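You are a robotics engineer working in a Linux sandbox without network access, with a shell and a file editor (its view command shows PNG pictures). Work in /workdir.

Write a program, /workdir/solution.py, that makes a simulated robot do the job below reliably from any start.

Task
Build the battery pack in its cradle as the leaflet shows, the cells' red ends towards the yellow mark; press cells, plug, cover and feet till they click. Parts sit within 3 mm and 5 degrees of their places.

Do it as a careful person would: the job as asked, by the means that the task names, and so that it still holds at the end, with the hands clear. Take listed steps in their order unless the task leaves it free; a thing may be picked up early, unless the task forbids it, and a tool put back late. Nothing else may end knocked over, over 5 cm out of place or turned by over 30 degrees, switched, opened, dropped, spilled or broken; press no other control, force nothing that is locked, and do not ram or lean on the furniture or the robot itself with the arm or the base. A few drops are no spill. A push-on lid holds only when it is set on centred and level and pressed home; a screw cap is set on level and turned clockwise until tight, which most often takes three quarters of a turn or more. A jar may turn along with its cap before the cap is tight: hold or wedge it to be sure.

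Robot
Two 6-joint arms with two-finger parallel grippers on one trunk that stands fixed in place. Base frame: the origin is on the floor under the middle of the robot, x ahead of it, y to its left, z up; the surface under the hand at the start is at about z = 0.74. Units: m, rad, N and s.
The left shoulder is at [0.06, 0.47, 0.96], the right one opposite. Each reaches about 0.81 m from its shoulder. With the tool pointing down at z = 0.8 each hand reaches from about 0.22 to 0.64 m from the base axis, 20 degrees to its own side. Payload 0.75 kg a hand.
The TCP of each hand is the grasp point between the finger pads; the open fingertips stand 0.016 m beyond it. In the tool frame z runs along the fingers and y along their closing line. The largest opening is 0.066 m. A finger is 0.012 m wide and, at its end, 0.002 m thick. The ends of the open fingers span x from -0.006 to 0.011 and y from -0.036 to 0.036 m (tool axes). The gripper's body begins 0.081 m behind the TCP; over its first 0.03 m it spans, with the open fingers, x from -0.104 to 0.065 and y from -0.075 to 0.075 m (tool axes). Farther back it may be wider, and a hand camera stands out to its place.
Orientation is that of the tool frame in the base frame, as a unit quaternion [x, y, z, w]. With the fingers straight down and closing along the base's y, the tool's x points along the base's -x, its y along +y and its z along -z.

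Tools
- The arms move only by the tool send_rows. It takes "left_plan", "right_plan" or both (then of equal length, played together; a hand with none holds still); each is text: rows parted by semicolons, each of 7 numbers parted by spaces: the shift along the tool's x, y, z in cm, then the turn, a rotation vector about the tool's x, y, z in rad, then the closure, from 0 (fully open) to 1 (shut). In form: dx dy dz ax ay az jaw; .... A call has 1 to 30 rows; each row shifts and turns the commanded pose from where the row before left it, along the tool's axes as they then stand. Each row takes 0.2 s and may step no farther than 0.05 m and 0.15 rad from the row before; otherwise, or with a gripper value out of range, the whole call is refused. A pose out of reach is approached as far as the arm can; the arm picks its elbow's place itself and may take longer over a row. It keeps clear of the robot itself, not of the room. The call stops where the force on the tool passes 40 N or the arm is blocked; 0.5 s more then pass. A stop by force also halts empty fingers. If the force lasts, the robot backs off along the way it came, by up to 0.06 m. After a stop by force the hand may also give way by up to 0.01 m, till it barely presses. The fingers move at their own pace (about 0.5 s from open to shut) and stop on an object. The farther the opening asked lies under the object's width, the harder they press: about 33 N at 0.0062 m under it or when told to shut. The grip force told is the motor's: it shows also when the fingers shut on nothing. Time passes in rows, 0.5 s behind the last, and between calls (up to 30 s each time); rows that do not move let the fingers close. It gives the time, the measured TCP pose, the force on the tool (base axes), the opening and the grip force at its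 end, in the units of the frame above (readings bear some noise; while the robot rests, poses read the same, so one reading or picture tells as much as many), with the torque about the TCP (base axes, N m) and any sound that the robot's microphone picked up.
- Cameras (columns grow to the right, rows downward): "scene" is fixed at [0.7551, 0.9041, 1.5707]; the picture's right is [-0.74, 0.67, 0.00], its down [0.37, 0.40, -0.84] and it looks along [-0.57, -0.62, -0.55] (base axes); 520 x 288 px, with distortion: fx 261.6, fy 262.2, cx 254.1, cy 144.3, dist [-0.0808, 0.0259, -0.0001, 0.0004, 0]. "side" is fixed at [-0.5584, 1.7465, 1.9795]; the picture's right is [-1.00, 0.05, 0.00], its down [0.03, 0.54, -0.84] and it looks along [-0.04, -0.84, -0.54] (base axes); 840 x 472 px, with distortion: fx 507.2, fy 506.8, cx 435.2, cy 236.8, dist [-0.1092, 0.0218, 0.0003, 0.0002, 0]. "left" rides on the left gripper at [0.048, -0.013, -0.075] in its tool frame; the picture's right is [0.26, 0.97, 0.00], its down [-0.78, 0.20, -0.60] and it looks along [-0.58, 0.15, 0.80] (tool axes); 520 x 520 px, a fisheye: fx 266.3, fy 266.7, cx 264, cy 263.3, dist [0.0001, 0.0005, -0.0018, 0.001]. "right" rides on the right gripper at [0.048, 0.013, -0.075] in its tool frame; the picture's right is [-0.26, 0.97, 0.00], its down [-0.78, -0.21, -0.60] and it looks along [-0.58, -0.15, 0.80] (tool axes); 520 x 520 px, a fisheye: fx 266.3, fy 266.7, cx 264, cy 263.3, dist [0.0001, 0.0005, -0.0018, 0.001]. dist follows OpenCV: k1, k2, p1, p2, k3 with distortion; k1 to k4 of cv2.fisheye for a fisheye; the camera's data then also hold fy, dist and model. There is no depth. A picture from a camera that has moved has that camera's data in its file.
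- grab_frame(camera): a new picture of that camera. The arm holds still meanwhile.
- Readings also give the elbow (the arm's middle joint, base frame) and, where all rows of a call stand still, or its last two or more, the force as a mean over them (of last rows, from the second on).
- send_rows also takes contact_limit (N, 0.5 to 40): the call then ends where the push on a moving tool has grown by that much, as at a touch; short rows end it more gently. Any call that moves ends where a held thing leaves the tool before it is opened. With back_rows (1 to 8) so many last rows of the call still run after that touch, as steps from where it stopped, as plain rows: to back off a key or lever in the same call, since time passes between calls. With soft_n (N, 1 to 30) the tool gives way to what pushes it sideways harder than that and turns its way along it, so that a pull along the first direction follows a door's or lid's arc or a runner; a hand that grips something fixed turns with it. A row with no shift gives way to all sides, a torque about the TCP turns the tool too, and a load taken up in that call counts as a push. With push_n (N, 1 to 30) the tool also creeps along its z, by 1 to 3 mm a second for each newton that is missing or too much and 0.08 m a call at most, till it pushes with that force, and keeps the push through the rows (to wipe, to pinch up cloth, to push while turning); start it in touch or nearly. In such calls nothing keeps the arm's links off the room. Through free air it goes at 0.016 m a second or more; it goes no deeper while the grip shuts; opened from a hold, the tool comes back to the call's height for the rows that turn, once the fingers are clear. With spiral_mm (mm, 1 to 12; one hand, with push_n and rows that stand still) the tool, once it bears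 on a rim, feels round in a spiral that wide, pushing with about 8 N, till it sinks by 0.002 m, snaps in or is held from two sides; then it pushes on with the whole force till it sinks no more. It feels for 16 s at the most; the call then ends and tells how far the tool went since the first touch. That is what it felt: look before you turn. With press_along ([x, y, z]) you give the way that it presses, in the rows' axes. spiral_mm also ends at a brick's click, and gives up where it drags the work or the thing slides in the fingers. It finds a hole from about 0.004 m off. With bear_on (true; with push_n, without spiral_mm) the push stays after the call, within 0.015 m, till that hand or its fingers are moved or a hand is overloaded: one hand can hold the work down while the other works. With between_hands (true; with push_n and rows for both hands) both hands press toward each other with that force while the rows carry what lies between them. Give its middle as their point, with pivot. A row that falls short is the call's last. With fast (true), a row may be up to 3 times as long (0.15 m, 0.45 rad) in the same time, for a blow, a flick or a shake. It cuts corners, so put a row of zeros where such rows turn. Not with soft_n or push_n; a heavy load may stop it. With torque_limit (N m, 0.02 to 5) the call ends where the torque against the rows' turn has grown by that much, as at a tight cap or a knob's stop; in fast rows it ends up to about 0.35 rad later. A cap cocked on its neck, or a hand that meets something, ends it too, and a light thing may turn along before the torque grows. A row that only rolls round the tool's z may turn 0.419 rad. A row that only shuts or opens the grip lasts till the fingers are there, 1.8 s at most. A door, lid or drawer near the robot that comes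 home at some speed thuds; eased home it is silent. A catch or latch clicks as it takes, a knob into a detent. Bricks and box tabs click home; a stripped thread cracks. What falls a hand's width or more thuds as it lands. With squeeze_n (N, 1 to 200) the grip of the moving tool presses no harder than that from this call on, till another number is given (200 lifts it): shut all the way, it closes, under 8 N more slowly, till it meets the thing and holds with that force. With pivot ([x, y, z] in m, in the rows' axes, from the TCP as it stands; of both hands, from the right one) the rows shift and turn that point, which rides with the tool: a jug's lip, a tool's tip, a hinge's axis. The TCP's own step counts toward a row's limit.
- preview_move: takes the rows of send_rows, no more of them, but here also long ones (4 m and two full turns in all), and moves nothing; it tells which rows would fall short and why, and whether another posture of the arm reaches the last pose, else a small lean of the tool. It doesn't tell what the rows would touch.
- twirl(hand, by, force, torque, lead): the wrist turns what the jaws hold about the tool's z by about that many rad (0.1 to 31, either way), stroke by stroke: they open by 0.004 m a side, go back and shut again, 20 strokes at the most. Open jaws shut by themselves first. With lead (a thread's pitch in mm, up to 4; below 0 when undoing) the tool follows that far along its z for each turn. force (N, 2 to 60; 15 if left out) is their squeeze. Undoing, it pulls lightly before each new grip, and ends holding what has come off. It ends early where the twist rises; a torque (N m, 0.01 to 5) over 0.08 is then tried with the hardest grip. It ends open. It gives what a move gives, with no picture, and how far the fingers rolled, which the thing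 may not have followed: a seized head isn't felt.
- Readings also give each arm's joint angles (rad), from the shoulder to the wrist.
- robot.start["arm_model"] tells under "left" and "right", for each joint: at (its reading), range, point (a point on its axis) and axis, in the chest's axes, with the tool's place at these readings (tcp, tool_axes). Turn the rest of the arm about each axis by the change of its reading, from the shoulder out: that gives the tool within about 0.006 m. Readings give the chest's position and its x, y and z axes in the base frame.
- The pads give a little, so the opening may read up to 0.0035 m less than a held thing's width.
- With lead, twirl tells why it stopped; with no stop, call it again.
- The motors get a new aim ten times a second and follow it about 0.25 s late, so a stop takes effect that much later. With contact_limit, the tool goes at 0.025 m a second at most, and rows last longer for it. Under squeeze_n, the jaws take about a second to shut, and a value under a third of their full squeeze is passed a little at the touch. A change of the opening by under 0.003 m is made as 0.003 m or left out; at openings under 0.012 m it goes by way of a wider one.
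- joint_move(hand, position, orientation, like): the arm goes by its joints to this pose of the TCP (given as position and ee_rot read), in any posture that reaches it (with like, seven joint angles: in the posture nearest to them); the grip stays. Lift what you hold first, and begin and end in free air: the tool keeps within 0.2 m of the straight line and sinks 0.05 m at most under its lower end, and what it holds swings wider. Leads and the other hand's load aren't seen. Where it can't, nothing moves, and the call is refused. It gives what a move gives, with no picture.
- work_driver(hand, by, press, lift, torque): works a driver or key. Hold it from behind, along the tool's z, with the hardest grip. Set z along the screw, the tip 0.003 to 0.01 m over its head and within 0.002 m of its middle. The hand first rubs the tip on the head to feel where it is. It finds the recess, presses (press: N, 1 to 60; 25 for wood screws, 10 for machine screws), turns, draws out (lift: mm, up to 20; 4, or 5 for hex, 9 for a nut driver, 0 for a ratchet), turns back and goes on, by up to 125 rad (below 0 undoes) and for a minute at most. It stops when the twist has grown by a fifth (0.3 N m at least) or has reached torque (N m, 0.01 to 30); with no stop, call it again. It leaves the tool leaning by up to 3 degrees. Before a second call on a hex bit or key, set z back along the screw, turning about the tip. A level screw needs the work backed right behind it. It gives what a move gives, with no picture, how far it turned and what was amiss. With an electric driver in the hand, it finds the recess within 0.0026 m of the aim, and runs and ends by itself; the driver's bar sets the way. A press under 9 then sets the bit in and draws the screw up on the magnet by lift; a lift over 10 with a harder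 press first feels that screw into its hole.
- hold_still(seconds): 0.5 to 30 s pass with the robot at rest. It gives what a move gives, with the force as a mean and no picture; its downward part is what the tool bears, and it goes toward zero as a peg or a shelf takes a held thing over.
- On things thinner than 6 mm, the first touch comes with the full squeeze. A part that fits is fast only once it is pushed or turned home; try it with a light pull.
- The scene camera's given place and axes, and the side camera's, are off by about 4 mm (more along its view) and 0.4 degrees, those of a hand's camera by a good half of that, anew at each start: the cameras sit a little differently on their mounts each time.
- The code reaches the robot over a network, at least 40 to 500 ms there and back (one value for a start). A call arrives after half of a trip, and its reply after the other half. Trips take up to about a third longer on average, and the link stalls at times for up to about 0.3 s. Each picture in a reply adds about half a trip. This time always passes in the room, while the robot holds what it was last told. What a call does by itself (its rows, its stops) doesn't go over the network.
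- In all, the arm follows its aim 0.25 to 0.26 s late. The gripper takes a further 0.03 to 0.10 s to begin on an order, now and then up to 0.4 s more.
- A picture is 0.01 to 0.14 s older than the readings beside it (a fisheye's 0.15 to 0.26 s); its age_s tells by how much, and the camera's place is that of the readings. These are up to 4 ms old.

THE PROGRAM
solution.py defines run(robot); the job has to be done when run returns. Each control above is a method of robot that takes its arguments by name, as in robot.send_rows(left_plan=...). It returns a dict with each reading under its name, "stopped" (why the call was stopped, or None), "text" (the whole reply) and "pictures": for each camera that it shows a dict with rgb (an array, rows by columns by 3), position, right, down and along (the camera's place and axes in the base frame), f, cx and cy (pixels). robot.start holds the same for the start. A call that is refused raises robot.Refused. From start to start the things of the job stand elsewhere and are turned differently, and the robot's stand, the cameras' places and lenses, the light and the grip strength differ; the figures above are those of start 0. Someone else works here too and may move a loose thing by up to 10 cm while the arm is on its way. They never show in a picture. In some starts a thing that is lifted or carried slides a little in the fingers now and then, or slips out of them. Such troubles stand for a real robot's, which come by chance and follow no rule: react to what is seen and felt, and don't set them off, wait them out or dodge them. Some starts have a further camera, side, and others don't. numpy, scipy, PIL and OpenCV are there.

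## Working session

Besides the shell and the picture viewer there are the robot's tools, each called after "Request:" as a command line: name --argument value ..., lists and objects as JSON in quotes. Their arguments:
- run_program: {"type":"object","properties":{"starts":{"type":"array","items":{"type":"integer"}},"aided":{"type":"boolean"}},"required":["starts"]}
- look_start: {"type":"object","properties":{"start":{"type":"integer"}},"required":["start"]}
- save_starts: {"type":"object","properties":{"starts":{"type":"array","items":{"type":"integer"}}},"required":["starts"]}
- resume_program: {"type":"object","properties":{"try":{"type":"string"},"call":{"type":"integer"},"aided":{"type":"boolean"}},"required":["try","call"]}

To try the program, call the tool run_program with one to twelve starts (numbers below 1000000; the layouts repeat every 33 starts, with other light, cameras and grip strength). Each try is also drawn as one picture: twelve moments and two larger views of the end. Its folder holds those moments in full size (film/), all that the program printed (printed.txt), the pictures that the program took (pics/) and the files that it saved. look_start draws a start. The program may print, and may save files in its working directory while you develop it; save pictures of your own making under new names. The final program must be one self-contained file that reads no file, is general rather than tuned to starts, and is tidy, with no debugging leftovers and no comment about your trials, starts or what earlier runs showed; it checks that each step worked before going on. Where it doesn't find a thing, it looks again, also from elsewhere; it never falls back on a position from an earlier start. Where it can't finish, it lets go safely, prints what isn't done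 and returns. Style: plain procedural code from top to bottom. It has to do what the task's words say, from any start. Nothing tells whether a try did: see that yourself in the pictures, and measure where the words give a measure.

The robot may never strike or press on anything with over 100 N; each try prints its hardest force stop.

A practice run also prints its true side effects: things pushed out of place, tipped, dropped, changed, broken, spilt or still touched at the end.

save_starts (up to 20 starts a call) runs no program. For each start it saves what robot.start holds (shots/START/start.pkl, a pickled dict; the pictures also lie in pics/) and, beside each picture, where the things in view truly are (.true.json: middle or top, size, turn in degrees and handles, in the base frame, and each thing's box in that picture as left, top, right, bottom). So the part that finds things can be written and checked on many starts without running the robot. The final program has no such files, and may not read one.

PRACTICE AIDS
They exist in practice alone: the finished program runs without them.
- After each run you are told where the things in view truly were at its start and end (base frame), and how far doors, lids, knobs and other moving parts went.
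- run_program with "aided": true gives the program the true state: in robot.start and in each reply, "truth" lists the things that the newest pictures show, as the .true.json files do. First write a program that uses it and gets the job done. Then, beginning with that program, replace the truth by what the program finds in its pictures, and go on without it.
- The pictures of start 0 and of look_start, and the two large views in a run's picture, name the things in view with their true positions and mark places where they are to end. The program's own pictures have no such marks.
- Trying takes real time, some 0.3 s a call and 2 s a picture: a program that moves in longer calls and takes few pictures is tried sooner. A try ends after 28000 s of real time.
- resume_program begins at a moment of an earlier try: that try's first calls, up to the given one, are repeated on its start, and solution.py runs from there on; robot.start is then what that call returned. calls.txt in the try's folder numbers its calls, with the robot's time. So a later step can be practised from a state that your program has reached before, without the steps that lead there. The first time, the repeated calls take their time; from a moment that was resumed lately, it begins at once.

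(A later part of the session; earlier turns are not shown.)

```bash
cd /workdir; cat src/b_see.py src/c_shapes.py
```

```text
# ---------------------------------------------------------------- pictures

MOUNT = {hand: pose(orthonormal([[0.2563 * s, -0.7757, -0.5766], [0.9666, 0.2057 * s, 0.1529 * s], [0, -0.5966, 0.8026]]),
                    (0.0475, -0.0125 * s, -0.0746)) for hand, s in SIDE.items()}
# Corners of a hull around one open finger, in the tool frame (mm).
FINGER_HULL = MM * np.array([[9, 32.5, 16.8], [0, 32.2, 15.4], [-22, 35, -60], [-22, 38, -80], [12.5, 64, -22],
                             [13, 95, -42], [16, 95, -62], [18, 38, -80]])


def pixels(lens, points):
    """Fisheye projection of points in the camera frame."""
    r = np.hypot(points[..., 0], points[..., 1]) + 1e-12
    angle = np.arctan2(r, points[..., 2])
    k, t = lens['dist'], angle * angle
    scale = angle * (1 + t * (k[0] + t * (k[1] + t * (k[2] + t * k[3])))) / r
    return np.stack([lens['cx'] + lens['f'] * scale * points[..., 0],
                     lens['cy'] + lens['fy'] * scale * points[..., 1]], -1)


def sample(image, at):
    flat = at.reshape(-1, 2).astype(np.float32)
    count = len(flat)
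    flat = np.vstack([flat, np.zeros((1024 - count % 1024, 2), np.float32)]).reshape(-1, 1024, 2)
    values = cv2.remap(image, flat, None, cv2.INTER_LINEAR)
    return values.reshape(flat.shape[0] * 1024, -1)[:count].reshape(at.shape[:-1] + image.shape[2:])


def mount(hand):
    """The camera's pose in the tool frame."""
    return MOUNT[hand] @ twist(S['mount'][hand])


def eye(picture):
    """The camera's true pose when it took the picture."""
    return true_pose(picture['hand'], picture['tool']) @ mount(picture['hand'])


def free_view(picture):
    """Mask of the pixels that show neither the gripper nor the black rim."""
    height, width = picture['rgb'].shape[:2]
    v, u = np.mgrid[:height, :width]
    u, v = (u - picture['cx']) / picture['f'], (v - picture['cy']) / picture['fy']
    rays = np.dstack([u, v, np.hypot(u, v) / np.tan(np.hypot(u, v) + 1e-9)]) @ mount(picture['hand'])[:3, :3].T
    free = ((np.hypot(u, v) < 1.1) & (unit(rays)[..., 2] > 0.02)).astype(np.uint8)
    mix = np.linspace(0, 1, 12)[:, None, None, None]
    for side in (1, -1):
        hull = (FINGER_HULL - [0, (WIDEST - picture['opening']) / 2, 0]) * [1, side, 1]
        points = apply(inv(mount(picture['hand'])), (hull[:, None] * mix + hull[None] * (1 - mix)).reshape(-1, 3))
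        flat = cv2.convexHull((points[:, :2] / np.maximum(points[:, 2:], 0.002)).astype(np.float32))[:, 0]
        rim = unit(np.c_[flat, np.ones(len(flat))])
        rim = (rim[:, None] * (1 - mix[:, 0, 0]) + np.roll(rim, -1, 0)[:, None] * mix[:, 0, 0]).reshape(-1, 3)
        cv2.fillPoly(free, [np.int32(np.round(pixels(picture, rim)))], 0)
    return cv2.erode(free, np.ones((5, 5), np.uint8), borderValue=0).astype(np.float32)


def prepare(hand, raw, width):
    picture = {key: raw[key] for key in ('rgb', 'f', 'fy', 'cx', 'cy', 'dist')}
    camera = pose(orthonormal(np.stack([raw['right'], raw['down'], raw['along']], 1)), raw['position'])
    picture.update(hand=hand, tool=camera @ inv(MOUNT[hand]), opening=width)
    picture['smooth'] = cv2.GaussianBlur(raw['rgb'].astype(np.float32), (0, 0), 0.7)
    picture['free'] = free_view(picture)
    return picture


def look(hand):
    return prepare(hand, call(S['robot'].grab_frame, camera=hand)['pictures'][hand], opening(hand))


def bench_grey(picture):
    """The colour that the bare bench has, or would have, at each pixel."""
    camera = eye(picture)
    places = plane(np.clip(camera[:2, 3], (0.42, -0.45), (0.5, 0.15)), (0.2, 0.3), TABLE, 6 * MM)
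    at = pixels(picture, apply(inv(camera), places.reshape(-1, 3)))
    at = at[sample(picture['free'], at) > 0.99]
    colour = np.log(sample(picture['smooth'], at) + 4)
    level = colour.mean(1)
    tint = colour - level[:, None]
    grey = (np.abs(tint).max(1) < 0.2) & (level > np.log(55))
    if grey.sum() < 50:
        return np.full(3, 140.0)
    terms = lambda u, v: np.stack([1 + 0 * u, u, v, u * u, u * v, v * v], -1)
    A = terms(*(at / 260 - 1).T)
    field, own_tint = np.r_[np.percentile(level[grey], 40), np.zeros(5)], np.median(tint[grey], 0)
    for tolerance in (0.2, 0.15, 0.12, 0.1):
        bare = (np.abs(level - A @ field) < tolerance) & (np.abs(tint - own_tint).max(1) < tolerance / 3)
        if bare.sum() > 20:
            field = np.linalg.solve(A[bare].T @ A[bare] + np.diag([0, 3, 3, 8, 8, 8]), A[bare].T @ level[bare])
            own_tint = np.median(tint[bare], 0)
    v, u = np.mgrid[:picture['rgb'].shape[0], :picture['rgb'].shape[1]] / 260 - 1
    return np.exp((terms(u, v) @ field)[..., None] + own_tint)


def layers(picture):
    """For each colour that matters, how surely each pixel has it; level is the log of its brightness."""
    if 'layers' not in picture:
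        r, g, b = np.moveaxis(np.log((picture['smooth'] + 4) / bench_grey(picture)), -1, 0).astype(np.float32)
        level = (r + g + b) / 3
        ramp = lambda value, low, high: np.clip((value - low) / (high - low), 0, 1)
        tint = np.maximum(np.abs(r - g), np.abs(b - g))
        picture['layers'] = {
            'green': ramp(np.minimum(g - r, g - b + 0.1), 0.15, 0.35) * ramp(g, -1.5, -1.1),
            'red': ramp(r - g, 0.45, 0.7) * ramp(r, -1.0, -0.7),
            'yellow': ramp(g - b, 0.35, 0.55) * ramp(r - g, -0.08, 0) * ramp(r - g, 0.55, 0.4) * ramp(r, -0.6, -0.4),
            'blue': ramp(np.minimum(b - r, b - g + 0.2), 0.25, 0.45) * ramp(b, -0.9, -0.6),
            'dark': ramp(level, -0.55, -0.8) * ramp(tint, 0.45, 0.3),
            'cream': ramp(r, 0.06, 0.2) * ramp(r - g, 0.3, 0.2),
            'gold': ramp(g - b, 0.06, 0.25) * ramp(r, -0.25, 0) * ramp(r - g, 0.4, 0.3) * ramp(r - g, -0.08, -0.02),
            'plain': ramp(tint, 0.13, 0.08) * ramp(level, 0.2, 0.13) * ramp(level, -0.55, -0.4),
            'floor': ramp(r - b, 0.25, 0.4) * ramp(r - g, 0.12, 0.2) * ramp(r - g, 0.8, 0.65),
            'strange': np.maximum.reduce([ramp(tint, 0.12, 0.2), ramp(level, 0.18, 0.25), ramp(level, -0.9, -1.2)]),
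            'level': np.clip(level, -0.5, 0.2)}
    return picture['layers']


def plane(middle, half, z, step):
    """A grid of points at height z, with columns along x."""
    x, y = np.meshgrid(*(np.arange(c - h, c + h + 1e-9, step) for c, h in zip(middle, half)))
    return np.dstack([x, y, z + 0 * x]).astype(np.float32)


def evidence(pictures, places, names, taken=()):
    """The named layers at the places, the nearest views counting most, and where anything was seen.

    What the things taken cover in a picture is left out."""
    total, sums = 1e-9, dict.fromkeys(names, 0)
    for picture in pictures:
        points = apply(inv(eye(picture)), places)
        at = pixels(picture, points).astype(np.float32)
        free = cv2.remap(picture['free'] * ~covered(picture, taken), at, None, cv2.INTER_LINEAR) > 0.99
        weight = free / (10 * np.linalg.norm(points, axis=-1)) ** 6
        total = total + weight
        for name in names:
            sums[name] = sums[name] + weight * cv2.remap(layers(picture)[name], at, None, cv2.INTER_LINEAR)
    return {name: (value / total).astype(np.float32) for name, value in sums.items()}, total > 1e-6


# ---------------------------------------------------------------- fitting outlines
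# An outline is an array with one row for each edge point: place, direction of the edge, a direction
# that points out of the thing, and the mix of red, green and blue that is higher inside than outside.

BRIGHT = np.ones(3) / 3
DARK = -BRIGHT
YELLOW = np.array([0.5, 0.5, -1])
GREEN = np.array([-0.6, 1, -0.4])
RED = np.array([1, -0.6, -0.4])
BLUE = np.array([-0.8, -0.2, 1])
EITHER = np.zeros(3)  # stands for brighter or darker


def edge(a, b, outward, colour, step=3.0, margin=1.0):
    """Edge points from a to b, both in mm."""
    a, b = np.array(a, float), np.array(b, float)
    length = np.linalg.norm(b - a)
    t = np.linspace(margin / length, 1 - margin / length, max(2, int(length / step)))[:, None]
    return np.hstack([(a + (b - a) * t) * MM, np.tile(np.r_[(b - a) / length, outward, colour], (len(t), 1))])


def rectangle(x0, x1, y0, y1, z, colour, step=3.0, margin=1.0):
    return np.vstack([edge((x0, y0, z), (x1, y0, z), (0, -1, 0), colour, step, margin),
                      edge((x0, y1, z), (x1, y1, z), (0, 1, 0), colour, step, margin),
                      edge((x0, y0, z), (x0, y1, z), (-1, 0, 0), colour, step, margin),
                      edge((x1, y0, z), (x1, y1, z), (1, 0, 0), colour, step, margin)])


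def box_outline(low, high, viewer, colour, step=3.0, inner=False):
    """The silhouette of a box (mm) as seen from viewer (m); with inner, its other visible edges too."""
    corners = np.array([low, high], float)
    facing = np.array([viewer / MM < corners[0], viewer / MM > corners[1]])
    edges = []
    for along, i, j in ((0, 1, 2), (1, 0, 2), (2, 0, 1)):
        for si, sj in ((0, 0), (0, 1), (1, 0), (1, 1)):
            if facing[si, i] != facing[sj, j] or inner and facing[si, i]:
                ends, outward = corners.copy(), np.zeros(3)
                ends[:, i], ends[:, j] = corners[si, i], corners[sj, j]
                outward[[i, j]] = 2 * si - 1, 2 * sj - 1
                edges.append(edge(ends[0], ends[1], outward, colour, step, 0.6))
    return np.vstack(edges) if edges else np.zeros((0, 12))


def hidden(points, viewer, boxes):
    """Which points lie behind one of the boxes, each given as (pose, low corner, high corner)."""
    behind = np.zeros(len(points), bool)
    for frame, low, high in boxes:
        origin = apply(inv(frame), viewer)
        rays = apply(inv(frame), points) - origin + 1e-12
        near, far = np.sort([(np.array(low) - origin) / rays, (np.array(high) - origin) / rays], 0)
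        behind |= near.max(1) < np.minimum(far.min(1), 0.995)
    return behind


def find_edges(picture, M, outline, radius):
    """For each outline point the best edge within radius pixels: place, normal, strength, in view."""
    P = outline[:, :3]
    at = pixels(picture, apply(M, P))
    along = unit(pixels(picture, apply(M, P + outline[:, 3:6] * 1e-4)) - at)
    normal = along[:, ::-1] * [1, -1]
    normal *= np.sign(((pixels(picture, apply(M, P + outline[:, 6:9] * 1e-4)) - at) * normal).sum(1))[:, None]
    steps = np.arange(-radius - 1, radius + 1.01, 0.5)
    comb = (at[:, None, None] + steps[:, None, None] * normal[:, None, None]
            + np.array([-1.3, 0, 1.3])[:, None] * along[:, None, None])
    either = ~outline[:, 9:].any(1, keepdims=True)
    profile = (sample(picture['smooth'], comb).mean(2) * (outline[:, 9:] + either * BRIGHT)[:, None]).sum(2)
    free = sample(picture['free'], comb[:, :, 1]) > 0.99
    slope = (profile[:, :-2] - profile[:, 2:]) * (free[:, :-2] & free[:, 2:])
    slope = np.where(either, np.abs(slope), slope)
    peaks = slope[:, 1:-1] * ((slope[:, 1:-1] >= slope[:, :-2]) & (slope[:, 1:-1] >= slope[:, 2:]))
    best = (peaks * (1 - 0.5 * (steps[2:-2] / radius) ** 2)).argmax(1)
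    rows = np.arange(len(P))
    a, b, c = (slope[rows, best + i] for i in range(3))
    offset = steps[best + 2] + 0.25 * np.clip((a - c) / (a - 2 * b + c - 1e-6), -1, 1)
    middle = len(steps) // 2
    return at + offset[:, None] * normal, normal, peaks[rows, best], free[:, middle - 2:middle + 3].all(1)


def fit(pictures, shape, start, spread, boxes=(), radii=(7, 5, 3, 2, 2), least=3.0):
    """Fits shape (viewer -> outline) near the pose start; spread is the prior's deviation in start's axes.

    Gives the pose, the information that the pictures hold on it, the number of edge points
    in view, the number of those that agree, and their share."""
    prior = np.diag(1 / np.square(spread))
    X, info, count, in_view = start, np.zeros((6, 6)), 0, 0
    for radius in radii:
        views = []
        for picture in pictures:
            camera = eye(picture)
            outline = shape(apply(inv(X), camera[:3, 3]))
            outline = outline[~hidden(apply(X, outline[:, :3]), camera[:3, 3], boxes)]
            if len(outline) > 5:
                views.append((picture, inv(camera), outline[:, :3], *find_edges(picture, inv(camera) @ X, outline, radius)))
        for _ in range(3):
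            info, pull, count, in_view = np.zeros((6, 6)), np.zeros(6), 0, 0
            for picture, to_camera, P, found, normal, strength, free in views:
                M = to_camera @ X
                points = apply(M, P)
                at = pixels(picture, points)
                miss = ((at - found) * normal).sum(1)
                slope = np.stack([((pixels(picture, points + d * 1e-5) - at) * normal).sum(1) for d in M[:3, :3].T], 1) / 1e-5
                J = np.hstack([slope, np.cross(P, slope)])
                trust = free * np.clip(strength / least - 1, 0, 1)
                weight = trust / (1 + (miss / (0.3 * radius)) ** 2) ** 2 / (0.45 * radius) ** 2
                info, pull = info + J.T @ (J * weight[:, None]), pull + J.T @ (weight * miss)
                count, in_view = count + int(((trust > 0) & (np.abs(miss) < 1)).sum()), in_view + free.sum()
            X = X @ twist(-np.linalg.solve(info + prior, pull + prior @ untwist(inv(start) @ X)))
    return {'pose': X, 'info': info, 'in view': in_view, 'count': count, 'share': count / max(in_view, 1)}


def scan(picture, shape, start, reach, turn, boxes=()):
    """The pose on the plane of start, within reach and turn of it, where the outline meets most edges."""
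    camera = eye(picture)
    outline = shape(apply(inv(start), camera[:3, 3]))
    outline = outline[~hidden(apply(start, outline[:, :3]), camera[:3, 3], boxes)]
    outline = outline[::max(1, len(outline) // 70)]
    if len(outline) < 6:
        return start
    blurred = cv2.GaussianBlur(picture['smooth'], (0, 0), 1.5)
    slopes = [cv2.Sobel(blurred, -1, dx, 1 - dx) / 8 * picture['free'][..., None] for dx in (1, 0)]
    step = max(3.0 * np.linalg.norm(camera[:3, 3] - start[:3, 3]) / picture['f'], reach / 14)
    grid = np.arange(-int(reach / step), int(reach / step) + 1) * step
    shifts = np.stack(np.meshgrid(grid, grid, [0]), -1).reshape(-1, 3)
    turns = int(turn * np.abs(outline[:, :2]).max() / step / 1.5) + 1
    best = (-1, start)
    for angle in np.linspace(-turn, turn, 2 * turns + 1):
        X = start @ pose(rz(angle))
        M = inv(camera) @ X
        points = apply(M, outline[:, :3])
        at = pixels(picture, points)
        normal = unit(pixels(picture, apply(M, outline[:, :3] + outline[:, 3:6] * 1e-4)) - at)[:, ::-1] * [1, -1]
        normal *= np.sign(((pixels(picture, apply(M, outline[:, :3] + outline[:, 6:9] * 1e-4)) - at) * normal).sum(1))[:, None]
        moved = pixels(picture, (points + (shifts @ M[:3, :3].T)[:, None]).astype(np.float32))
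        drop = -sum((sample(slopes[i], moved) * (outline[:, 9:] * normal[:, i:i + 1])).sum(2) for i in (0, 1))
        score = np.sqrt(np.clip(drop, 0, 12)).sum(1)
        if score.max() > best[0]:
            best = (score.max(), X @ shift(*shifts[score.argmax()]))
    return best[1]


# ---------------------------------------------------------------- the things' shapes (mm)
# Each thing has x along its length and z up, from the middle of its underside. The shell's x points to its
# tongue, the cradle's to its mark. Cell and plug are taken from their centres: a cell's x points to its
# red end, the plug's to its comb.

# The silhouettes of the open fingers in the tool frame: ends of each edge and the way out of it.
FINGER_EDGES = [((7.5, 32.8, 16.7), (0.6, 32.4, 15.2), (0, 0, 1)), ((7.5, -33.3, 16.7), (0.6, -32.6, 15.3), (0, 0, 1)),
                ((-1.05, 32.25, 12.01), (-16.46, 36.15, -41.5), (-1, -1, 0)),
                ((-1.45, -32.28, 12.11), (-17.68, -35.61, -41.22), (-1, 1, 0)),
                ((8.62, 34.4, 14.78), (11.53, 62.45, -21.17), (1, 1, 0.5)),
                ((8.44, -34.94, 14.76), (12.53, -63.35, -20.83), (1, -1, 0.5))]
CRADLE_TOP = TABLE + 6 * MM
# The plate's ends are left out in the middle, where the end stops could be taken for them.
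PLATE_EDGES = np.vstack([*(edge((-137, 39.9 * s, 0), (137, 39.9 * s, 0), (0, s, 0), BRIGHT, 4, 5) for s in (1, -1)),
                         *(edge((137 * e, 21 * s, 0), (137 * e, 37 * s, 0), (e, 0, 0), BRIGHT, 2) for s in (1, -1) for e in (1, -1))])
MARK_EDGES = np.vstack([edge((135.6, -22, 0), (135.6, 22, 0), (1, 0, 0), YELLOW),
                        *(edge((128, 21.8 * s, 0), (135.6, 21.8 * s, 0), (0, s, 0), YELLOW, 2) for s in (1, -1))])
TONGUE_EDGES = np.vstack([edge((126.7, -27, 3.7), (126.7, 27, 3.7), (1, 0, 0), YELLOW, 2),
                          *(edge((111, 27.1 * s, 3.7), (126.7, 27.1 * s, 3.7), (0, s, 0), YELLOW, 2) for s in (1, -1))])
DIVIDERS = [(np.eye(4), MM * np.array([x - 1.5, y, 0]), MM * np.array([x + 1.5, y + 19, 17.5])) for x in (-105, -35, 35, 105) for y in (-24, 5)]


def plate_shape(viewer):
    return PLATE_EDGES


def cradle_shape(viewer):
    return np.vstack([PLATE_EDGES, MARK_EDGES])


def holder_shape(viewer):
    return rectangle(-121.8, 121.8, -45.9, 45.9, 3, BLUE, 5, 4)


def shell_shape(viewer):
    """The silhouette, the tongue and the metal contacts that face the viewer."""
    body = box_outline((-110, -28.9, 0), (110, 28.9, 7), viewer, DARK)
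    edges = [body[body[:, 0] < 0.1095], TONGUE_EDGES]
    for x, facing in [(bay + 33.1 * end, -end) for bay in (-70, 0, 70) for end in (1, -1)]:
        if (viewer[0] - x * MM) * facing > 0.3 * viewer[2]:
            edges += [rectangle(7.4, 15, y - 3.65, y + 3.65, x, BRIGHT, 1.7)[:, [2, 1, 0, 5, 4, 3, 8, 7, 6, 9, 10, 11]] for y in (14.5, -14.5)]
    edges = np.vstack(edges)
    return edges[~hidden(edges[:, :3], viewer, DIVIDERS)]


def box_shape(low, high, colour, step):
    return lambda viewer: box_outline(low, high, viewer, colour, step)


def foot_shape(viewer):
    """The top, which is lighter than the sides and than the shade around them."""
    return rectangle(-11.5, 11.5, -6.6, 6.6, 12, BRIGHT, 1.2)


def arc(x, first, last, outward, colour):
    angle = np.linspace(first, last, 11)[1:-1]
    c, s, none = np.cos(angle), np.sin(angle), 0 * angle
    return np.c_[np.c_[none + x, 8.9 * c, 8.9 * s] * MM, none, -s, c, none + outward, none, none, np.tile(colour, (9, 1))]


def cell_shape(viewer):
    middle = np.arctan2(viewer[2], viewer[1])
    half = np.arccos(min(8.9 * MM / np.hypot(viewer[1], viewer[2]), 0.9))
    near, far = (middle - 0.85 * half, middle + 0.85 * half), (middle + half, middle + 2 * np.pi - half)
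    edges = [arc(21.7, *near, -1, (RED - GREEN) / 2), arc(31.4, *(far if viewer[0] > 0.032 else near), 1, RED),
             arc(-32.2, *(far if viewer[0] < -0.032 else near), -1, GREEN)]
    for angle in (middle - half, middle + half):
        out = np.array([0, np.cos(angle), np.sin(angle)])
        edges += [edge(out * 8.9 + [a, 0, 0], out * 8.9 + [b, 0, 0], out, colour, 2)
                  for a, b, colour in ((-32, 20, GREEN), (23, 30, RED))]
    return np.vstack(edges)


BOARD_BOX = (-61.6, -0.9, 0.5), (61.6, 0.9, 18)
PLUG_BOX = (-8, -19.9, -9.9), (8, 19.9, 9.9)
FOOT_BOX = (-11.8, -6.9, 0.7), (11.8, 6.9, 11.4)  # within its bevels
SHAPES = {'cradle': plate_shape, 'holder': holder_shape, 'shell': shell_shape, 'foot': foot_shape, 'cell': cell_shape,
          'cover': box_shape((-110, -29, 0), (110, 29, 16.2), DARK, 3), 'board': box_shape(*BOARD_BOX, GREEN, 2),
          'plug': box_shape(*PLUG_BOX, BRIGHT, 1.5), 'closed pack': box_shape((-110, -29, 0), (110, 29, 24.2), DARK, 2)}
# In the fingers, a thing may be seen against any ground and in any shade.
HELD_SHAPES = {'foot': [box_shape(*FOOT_BOX, colour, 1.2) for colour in (DARK, BRIGHT)],
               'plug': [box_shape(*PLUG_BOX, colour, 1.5) for colour in (YELLOW, BRIGHT)]}
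SHADED_SHAPES = {'board': [box_shape(*BOARD_BOX, EITHER, 2)], 'plug': [box_shape(*PLUG_BOX, EITHER, 1.5)]}


def mirrored(*boxes):
    """The boxes (x0, x1, y0, y1, z0, z1) and their images on the other sides of both middle lines."""
    return [(*sorted([sx * b[0], sx * b[1]]), *sorted([sy * b[2], sy * b[3]]), *b[4:])
            for b in boxes for sx in (1, -1) for sy in (1, -1)]


# What each thing takes up; the first box is its bulk, which hides what lies behind it.
SOLIDS = {
    'cradle': [(-137, 137, -40, 40, -6, 0)] + mirrored((96, 114, 30, 37, 0, 8), (119, 126, 0, 18, 0, 8)),
    'holder': [(-122, 122, -46, 46, 0, 4)] + mirrored((0, 108, 21, 28, 0, 10), (47, 56, 34, 44, 0, 10)),
    'shell': [(-110, 128, -29, 29, 0, 3)] + mirrored(
        (0, 110, 25, 29, 0, 9), (33, 37, 5, 24, 0, 18), (103, 107, 5, 24, 0, 18), (53, 66, 0, 5, 0, 14),
        *((x - 4, x + 4, y - 1, y + 1, 0, 13) for x in (24, 46, 94) for y in (4, 24.5))),
    'cover': [(-110, 110, -29, 29, 0, 16)] + mirrored((63.5, 92.5, 0, 9.5, 0, 21)),
    'board': [(-62, 62, -1, 1, 0, 18)],
    'plug': [(-8, 8, -20, 20, -10, 10)],
    'foot': [(-12, 12, -7, 7, 0, 12)],
    'red end': [(23, 31, -6, 6, -6, 6)],
    'cell': [(-32, 32, -6.8, 6.8, -6.8, 6.8)] + [(x, x + 22, -w, w, -h, h) for x in (-33, -11, 11) for w, h in ((9, 3.5), (3.5, 9))],
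}


def corners(box):
    return MM * np.array([[x, y, z] for x in box[:2] for y in box[2:4] for z in box[4:]])


def bulk(thing, grow=0.0):
    box = np.reshape(SOLIDS[thing['kind']][0], (3, 2)) * MM
    return thing['pose'], box[:, 0] - grow, box[:, 1] + grow


def others(*but):
    """The bulks of all known things but those given."""
    return [bulk(thing, MM) for thing in S['things'] if not any(thing is one for one in but)
            and thing['kind'] not in ('holder', 'shell')]


def covered(picture, things, grow=2.5):
    """Mask of the pixels that the things, grown by some mm, take up."""
    mask = np.zeros(picture['rgb'].shape[:2], np.uint8)
    to_camera = inv(eye(picture))
    for thing in things:
        box = np.add(SOLIDS[thing['kind']][0], np.array([-1, 1] * 3) * (grow + 1.5 * (thing['kind'] == 'cell')))
        box[5] += 5 * (thing['kind'] == 'shell')
        cuts = np.linspace(box[0], box[1], int((box[1] - box[0]) / 40) + 2)
        for piece in zip(cuts, cuts[1:]):
            at = pixels(picture, apply(to_camera @ thing['pose'], corners([*piece, *box[2:]])))
            cv2.fillConvexPoly(mask, cv2.convexHull(np.int32(np.round(at))), 1)
    return mask > 0
```

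```bash
cd /workdir; sed -n 262,282p src/e_find.py; cat dev/trace.py; tail -45 runs/030_start104/notes.txt
```

```text
        seen |= sample(picture['free'], at[0]) > 0.99
    heights = (np.cumprod(~clear, 0).sum(0) * 0.015 * seen * (COARSE[..., 0] > 0.27)).astype(np.float32)
    depth = cv2.distanceTransform(np.uint8((heights > 0) | ~seen & (COARSE[..., 0] > 0.42)), cv2.DIST_L2, 3) * 0.01
    wide = cv2.dilate(np.uint8(depth > 0.075), cv2.getStructuringElement(cv2.MORPH_ELLIPSE, (21, 21)))
    heights = np.minimum(heights, np.where(wide, 0.015 + 1.8 * depth, 0.135))  # wide things are leaflets, which lean back
    heights = cv2.dilate(heights, np.ones((3, 3), np.uint8))
    maps, shown = evidence(pictures, COARSE, ['plain'], S['things'])
    bare = seen & (heights == 0) & ((maps['plain'] > 0.5) | ~shown | clear[0] & (COARSE[..., 0] > 0.42))
    full = lambda image: np.repeat(np.repeat(np.pad(image, 1, 'edge'), 10, 0), 10, 1)[15:, 15:][:MAP.shape[0], :MAP.shape[1]]
    S['strangers'], S['bare'] = full(heights), full(bare)


def survey(pictures):
    """Finds all loose things anew, the shell too if it has come out of the cradle."""
    for shell in known('shell', True) if not known('cover', True) else ():
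        result = refit(best_views(pictures, shell['pose'][:3, 3], 3), 'shell', shell['pose'], 0.001, 0.0005, 0.005, others(), (5, 3, 2, 2))
        shell['placed'] = result['share'] > 0.38
    S['things'] = [thing for thing in S['things'] if thing['placed']]
    for kind in COUNT:
        find(pictures, kind, BENCH_MIDDLE, BENCH_HALF)
    map_strangers(pictures)


import pickle, time, traceback
np.set_printoptions(linewidth=200, suppress=True, precision=1)
LOG, FITS, TRUTH, EVENTS, CUR = [], [], [], [], {}
LIMIT = [5, 9]
NOTES = open('notes.txt', 'w')
def note(*a):
    print(f"[{S['reading']['t']:.0f}|{len(LOG) - 1}]", *a, file=NOTES, flush=True)
    if a[0] in ('PUT', 'SURVEY', 'TIPS', '  STOP', 'ANCHOR'): EVENTS.append({'PUT': lambda: a[1][:2] + '+-'[not a[2]], 'SURVEY': lambda: 'S' + a[1], 'TIPS': lambda: 'tips' + '+-'[not a[1]], '  STOP': lambda: 'slip' if 'left the' in a[1] else 'STOP', 'ANCHOR': lambda: 'anchor'}[a[0]]())
_look = look
def look(hand):
    raw = call(S['robot'].grab_frame, camera=hand)
    if 'heard' in raw.get('text', ''): note('  SAID (look)', [l for l in raw['text'].split('\n') if 'heard' in l])
    p = prepare(hand, raw['pictures'][hand], opening(hand))
    p['index'] = len(LOG)
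    LOG.append({k: v for k, v in p.items() if k not in ('smooth', 'free', 'rgb')})
    LOG[-1].update(t=S['reading']['t'], truth=raw.get('truth'), things=[dict(t) for t in S.get('things', [])])
    return p
_fit = fit
def fit(pictures, shape, start, spread, boxes=(), *a, **k):
    r = _fit(pictures, shape, start, spread, boxes, *a, **k)
    o = shape(apply(inv(r['pose']), eye(pictures[0])[:3, 3])).astype(np.float32) if len(pictures) == 1 else None
    FITS.append(dict(r, pics=[p.get('index') for p in pictures], outline=o, start=start, spread=spread, boxes=boxes))
    return r
def six(M): return untwist(M) * [1000, 1000, 1000, 1 / DEG, 1 / DEG, 1 / DEG]
def lean(M): return int(np.degrees(np.arccos(min(1, -M[2, 2]))))
_plan = plan_seating
def plan_seating(things, seats, park=False):
    p = _plan(things, seats, park)
    if np.isfinite(p['cost']):
        note('PLAN', things[0]['kind'], p['hand'], 'spot' if p['spot'] else f"seat{p['seat']}", f"cost {p['cost']:.1f} lean", lean(p['from'] @ p['grasp']), lean(p['to'] @ p['grasp']), 'from', p['from'][:3, 3] * 1000, 'to', p['to'][:3, 3] * 1000)
    else: note('PLAN', things[0]['kind'], 'none')
    return p
_track = track
def track(picture, thing):
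    before = thing['pose']; n = len(FITS)
    ok = _track(picture, thing)
    r = max(FITS[n:], key=lambda r: r['count'])
    note(' track', ok, six(inv(before) @ r['pose']), r['count'], f"{r['share']:.2f}")
    return ok
_grip = measure_grip
def measure_grip(picture, thing):
    before = thing['grip']; n = len(FITS)
    ok = _grip(picture, thing)
    note(' grip', ok, six(inv(before) @ thing['grip']), [(f['count'], round(float(f['share']), 2)) for f in FITS[n:]], f"w {picture['opening'] * 1000:.1f}")
    return ok
_station = measure_station
def measure_station(picture, kind, held=None):
    n = len(FITS); before = seat_frame(kind)
    r = _station(picture, kind, held)
    CUR['station'] = before if r is None else r
    if r is None: EVENTS.append('GONE')
    note(' station', None if r is None else six(inv(before) @ r), 'play', six(inv(before) @ seat_frame(kind))[[0, 1, 5]], [(f['count'], round(float(f['share']), 2)) for f in FITS[n:]])
    return r
_settle = settle
def settle(hand, goal, *a, **k):
    r = _settle(hand, goal, *a, **k)
    e = tool(hand) @ inv(goal)
    note(' settle', (tool(hand)[:3, 3] - goal[:3, 3]) * 1000, rotvec(e[:3, :3]) / DEG)
    return r
_send = send
def send(paths, **options):
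    r = _send(paths, **options)
    if r['stopped']: note('  FELT' if 'push_n' in options else '  STOP', r['stopped'][:170])
    if 'heard: pop' in r.get('text', ''): EVENTS.append('POP')
    for line in r.get('text', '').split('\n'):
        if not line.startswith(('t:', 'left', 'right', 'chest', 'stopped', 'stops so')) and 'stops so far' not in line: note('  SAID', line[:150])
    return r
_push = push
def push(hand, force, *a, **k):
    r = _push(hand, force, *a, **k)
    if CUR.get('seat') is not None:
        t = CUR['plan']['thing']; F = inv(CUR['station'])
        at = (tool(hand) @ t['grip'])[:3, 3] if opening(hand) > 0.005 or t['kind'] == 'board' else apply(tool(hand), TIP.mean(0))
        note('  push', -force[2], (apply(F, at) - CUR['seat'][:3, 3]) * 1000, r[hand + '_wrist_force'][2])
    return r
_take = take
def take(plan):
    CUR['plan'] = plan; CUR['seat'] = None
    r = _take(plan)
    note('TAKE', r, apply(inv(plan['thing']['grip']), TIP).round(4).ravel() * 1000 if r else '')
    return r
_lower = lower_into_seat
def lower_into_seat(hand, thing, seat):
    CUR['seat'] = seat; c = S['clicks']
    r = _lower(hand, thing, seat); note('LOWER', r, 'clicks', S['clicks'] - c); return r
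_feel = feel_round
def feel_round(hand):
    _feel(hand); t = CUR['plan']['thing']; EVENTS.append('spiral')
    note('  push', 'spiral', (apply(inv(CUR['station']), (tool(hand) @ t['grip'])[:3, 3]) - CUR['seat'][:3, 3]) * 1000, 0)
_offset = offset_from_seat
def offset_from_seat(*a):
    r = _offset(*a); note(' offset', None if r is None else six(r), FITS[-1]['count'], f"{FITS[-1]['share']:.2f}"); return r
_tips = press_with_fingertips
def press_with_fingertips(*a):
    r = _tips(*a); note('TIPS', r); return r
_put = put_in
def put_in(plan, seat):
    _put(plan, seat); r = plan['thing']['placed']; note('PUT', plan['thing']['kind'], r)
    CUR['bad'] = CUR.get('bad', 0) + (not r)
    if CUR['bad'] > LIMIT[0]: raise Exception('too many bad puts')
    return r
MOVES = []
_learn = learn_friction
def learn_friction(hand):
    goal, lead = S['goal'][hand]
    MOVES.append(dict(hand=hand, t=S['reading']['t'], goal=goal, lead=lead, aim=joints(hand, S['aim'][hand]), read=read_joints(hand), band=S['band'][hand].copy(), w=opening(hand), jaw=S['jaw'][hand]))
    _learn(hand)
_anchor = anchor
def anchor(hand):
    if LOG: note('ANCHOR', hand, tool(hand)[:3, 3] * 1000)
    _anchor(hand)
_inspect = inspect
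def inspect(thing):
    r = _inspect(thing); note('INSPECT', r, [t['pose'][2, :3] for t in known(thing['kind'])]); return r
_survey = survey
def survey(pictures):
    _survey(pictures)
    note('SURVEY', ''.join(str(len(known(k))) for k in COUNT) + ('' if known('shell', True) or not any('seat' in t for t in S['things']) else 'out'))
    CUR['surveys'] = CUR.get('surveys', 0) + 1
    if CUR['surveys'] > LIMIT[1]: raise Exception('too many surveys')
_closely = search_closely
def search_closely(kind):
    _closely(kind); note('CLOSELY', kind, missing(kind)); EVENTS.append('close' + '+-'[missing(kind) > 0])
_top = find_on_top
def find_on_top(pictures, kind, *a):
    n = missing(kind); _top(pictures, kind, *a); note('ONTOP', kind, n, missing(kind), S['things'][-1]['pose'][:3, 3] * 1000); EVENTS.append('top' + '+-'[missing(kind) == n])
_home = press_home
def press_home(picture, thing, seat):
    CUR['plan'] = dict(CUR.get('plan', {}), thing=thing); CUR['seat'] = seat
    r = _home(picture, thing, seat); note('HOME', r, thing['placed']); return r
_run = run
def run(robot):
    try: _run(robot)
    except Exception: traceback.print_exc(file=__import__('sys').stdout)
    finally:
        keep = {k: S[k] for k in S if k not in ('robot', 'reading')}
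        pickle.dump(dict(pics=LOG, fits=FITS, S=keep, moves=MOVES), open('log.pkl', 'wb'))
        print(' '.join(EVENTS), 'clicks', S['clicks'], 'cpu', round(time.process_time()))
[960|127]  station [-0.2  0.5  1.5 -0.   0.  -0.2] play [-0.1  0.1 -0.1] [(132, 0.94), (239, 0.98)]
[960|127] PUT cover True
[960|127] PLAN foot right seat1 cost 0.0 lean 0 0 from [ 376.1 -251.7  737.6] to [ 493.2 -169.   769.3]
[966|128]  track True [ 0.4 -0.7  2.4  0.  -0.   0.3] 43 0.72
[968|128]  settle [-0.2  0.2  1. ] [-0.2  0.1 -0. ]
[968|129]  track True [ 0.6  0.5 -0.  -0.  -0.   0.6] 38 0.63
[969|129]  settle [ 0.3 -0.  -0.2] [ 0.1  0.  -0.2]
[970|129]  settle [ 0.6 -0.4 -0.5] [ 0.1 -0.2  0.3]
[973|130]  grip True [ 0.3  0.8  0.   0.   0.1 -0.1] [(39, 1.0), (0, 0.0), (39, 1.0), (0, 0.0)] w 22.1
[973|130] TAKE True [-0.3 -6.   5.8 -0.3  2.7  7.2]
[977|131]  grip True [ 0.  -0.1  0.  -0.1  0.  -0. ] [(7, 0.17), (35, 0.88), (16, 0.52), (35, 0.88)] w 22.1
[977|131]  station [ 1.3  1.1  0.6  0.  -0.1 -0.1] play [ 0.5  0.7 -0. ] [(86, 0.99), (154, 0.91)]
[979|131]  settle [-0.5  0.8  0.2] [ 0.3 -0.2  0.2]
[979|132]  grip True [-0.3 -0.   0.  -0.1 -0.  -0.1] [(6, 0.14), (31, 0.78), (15, 0.31), (31, 0.78)] w 22.8
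[979|132]  station [ 0.8 -0.   0.2  0.  -0.1  0.1] play [ 0.3 -0.1  0. ] [(78, 1.0), (144, 0.91)]
[981|132]  settle [-0.7  0.3 -1.3] [-0.1  0.2 -0. ]
[984|132]   push 3 [-0.2  0.4  2.3] 9.3
[985|132]   push 8 [-0.6  0.2  2. ] 14.9
[986|132]   SAID heard: snap
[986|132]   push 14 [-0.5  0.6  0.9] 23.2
[986|132] LOWER True clicks 1
[988|132]   push 1.0 [-0.7  0.5  1.1] 9.5
[991|133]  station [ 0.4 -1.1  0.7  0.  -0.1  0.1] play [-0.  -0.9 -0. ] [(99, 1.0), (197, 0.76)]
[991|133] PUT foot True
[991|133] PLAN foot right seat0 cost 0.5 lean 17 18 from [ 578.4 -184.9  738.5] to [493.6 -13.8 769.3]
[999|134]  track True [-0.2  0.4  1.5  0.   0.  -0.3] 48 0.80
[1001|134]  settle [ 1.1 -0.7  0.8] [ 0.  -0.4 -0.2]
[1001|135]  track True [ 0.2 -1.  -0.   0.  -0.   0. ] 34 0.57
[1006|135]  settle [-0.6  0.5 -0.6] [-0.1 -0.1  0.2]
[1008|135]  settle [0.2 1.  0.4] [-0.  -0.1  0.2]
[1010|136]  grip False [0. 0. 0. 0. 0. 0.] [(10, 0.28), (8, 0.22), (13, 0.35), (9, 0.24)] w 12.2
[1010|136] TAKE True [ 5.3  0.   8.8 -3.4 -0.   7.4]
[1020|137]  grip True [ 1.6  0.3  0.  -0.  -0.1  0.1] [(11, 0.31), (16, 0.43), (11, 0.31), (32, 0.86)] w 12.2
[1020|137]  station [ 0.8 -0.5  0.2  0.  -0.1 -0.1] play [ 0.  -0.5  0.1] [(61, 0.94), (101, 0.83)]
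[1022|137]  settle [-1.4 -0.9 -2. ] [0.1 0.  0.3]
[1022|138]  grip True [ 0.  -0.1  0.  -0.1 -0.1 -0. ] [(0, 0.0), (31, 0.82), (17, 0.41), (31, 0.82)] w 12.9
[1022|138]  station [ 0.5 -0.2  0.6  0.  -0.  -0. ] play [-0.1  0.1  0.1] [(63, 0.95), (119, 0.98)]
[1024|138]  settle [ 0.5 -0.6  1.9] [ 0.1 -0.3 -0. ]
[1027|138]   push 3 [-1.1  1.2  1.3] 7.2
[1028|138]   SAID heard: snap
[1028|138]   push 8 [-0.9  1.2  0. ] 12.6
[1028|138] LOWER True clicks 1
[1029|138]   push 1.0 [-1.1  1.2  0.1] 7.0
[1033|139]  station [-0.5  0.7  1.1  0.  -0.   0.1] play [-0.7  0.6  0.1] [(127, 0.77), (150, 0.54)]
[1033|139] PUT foot True
```

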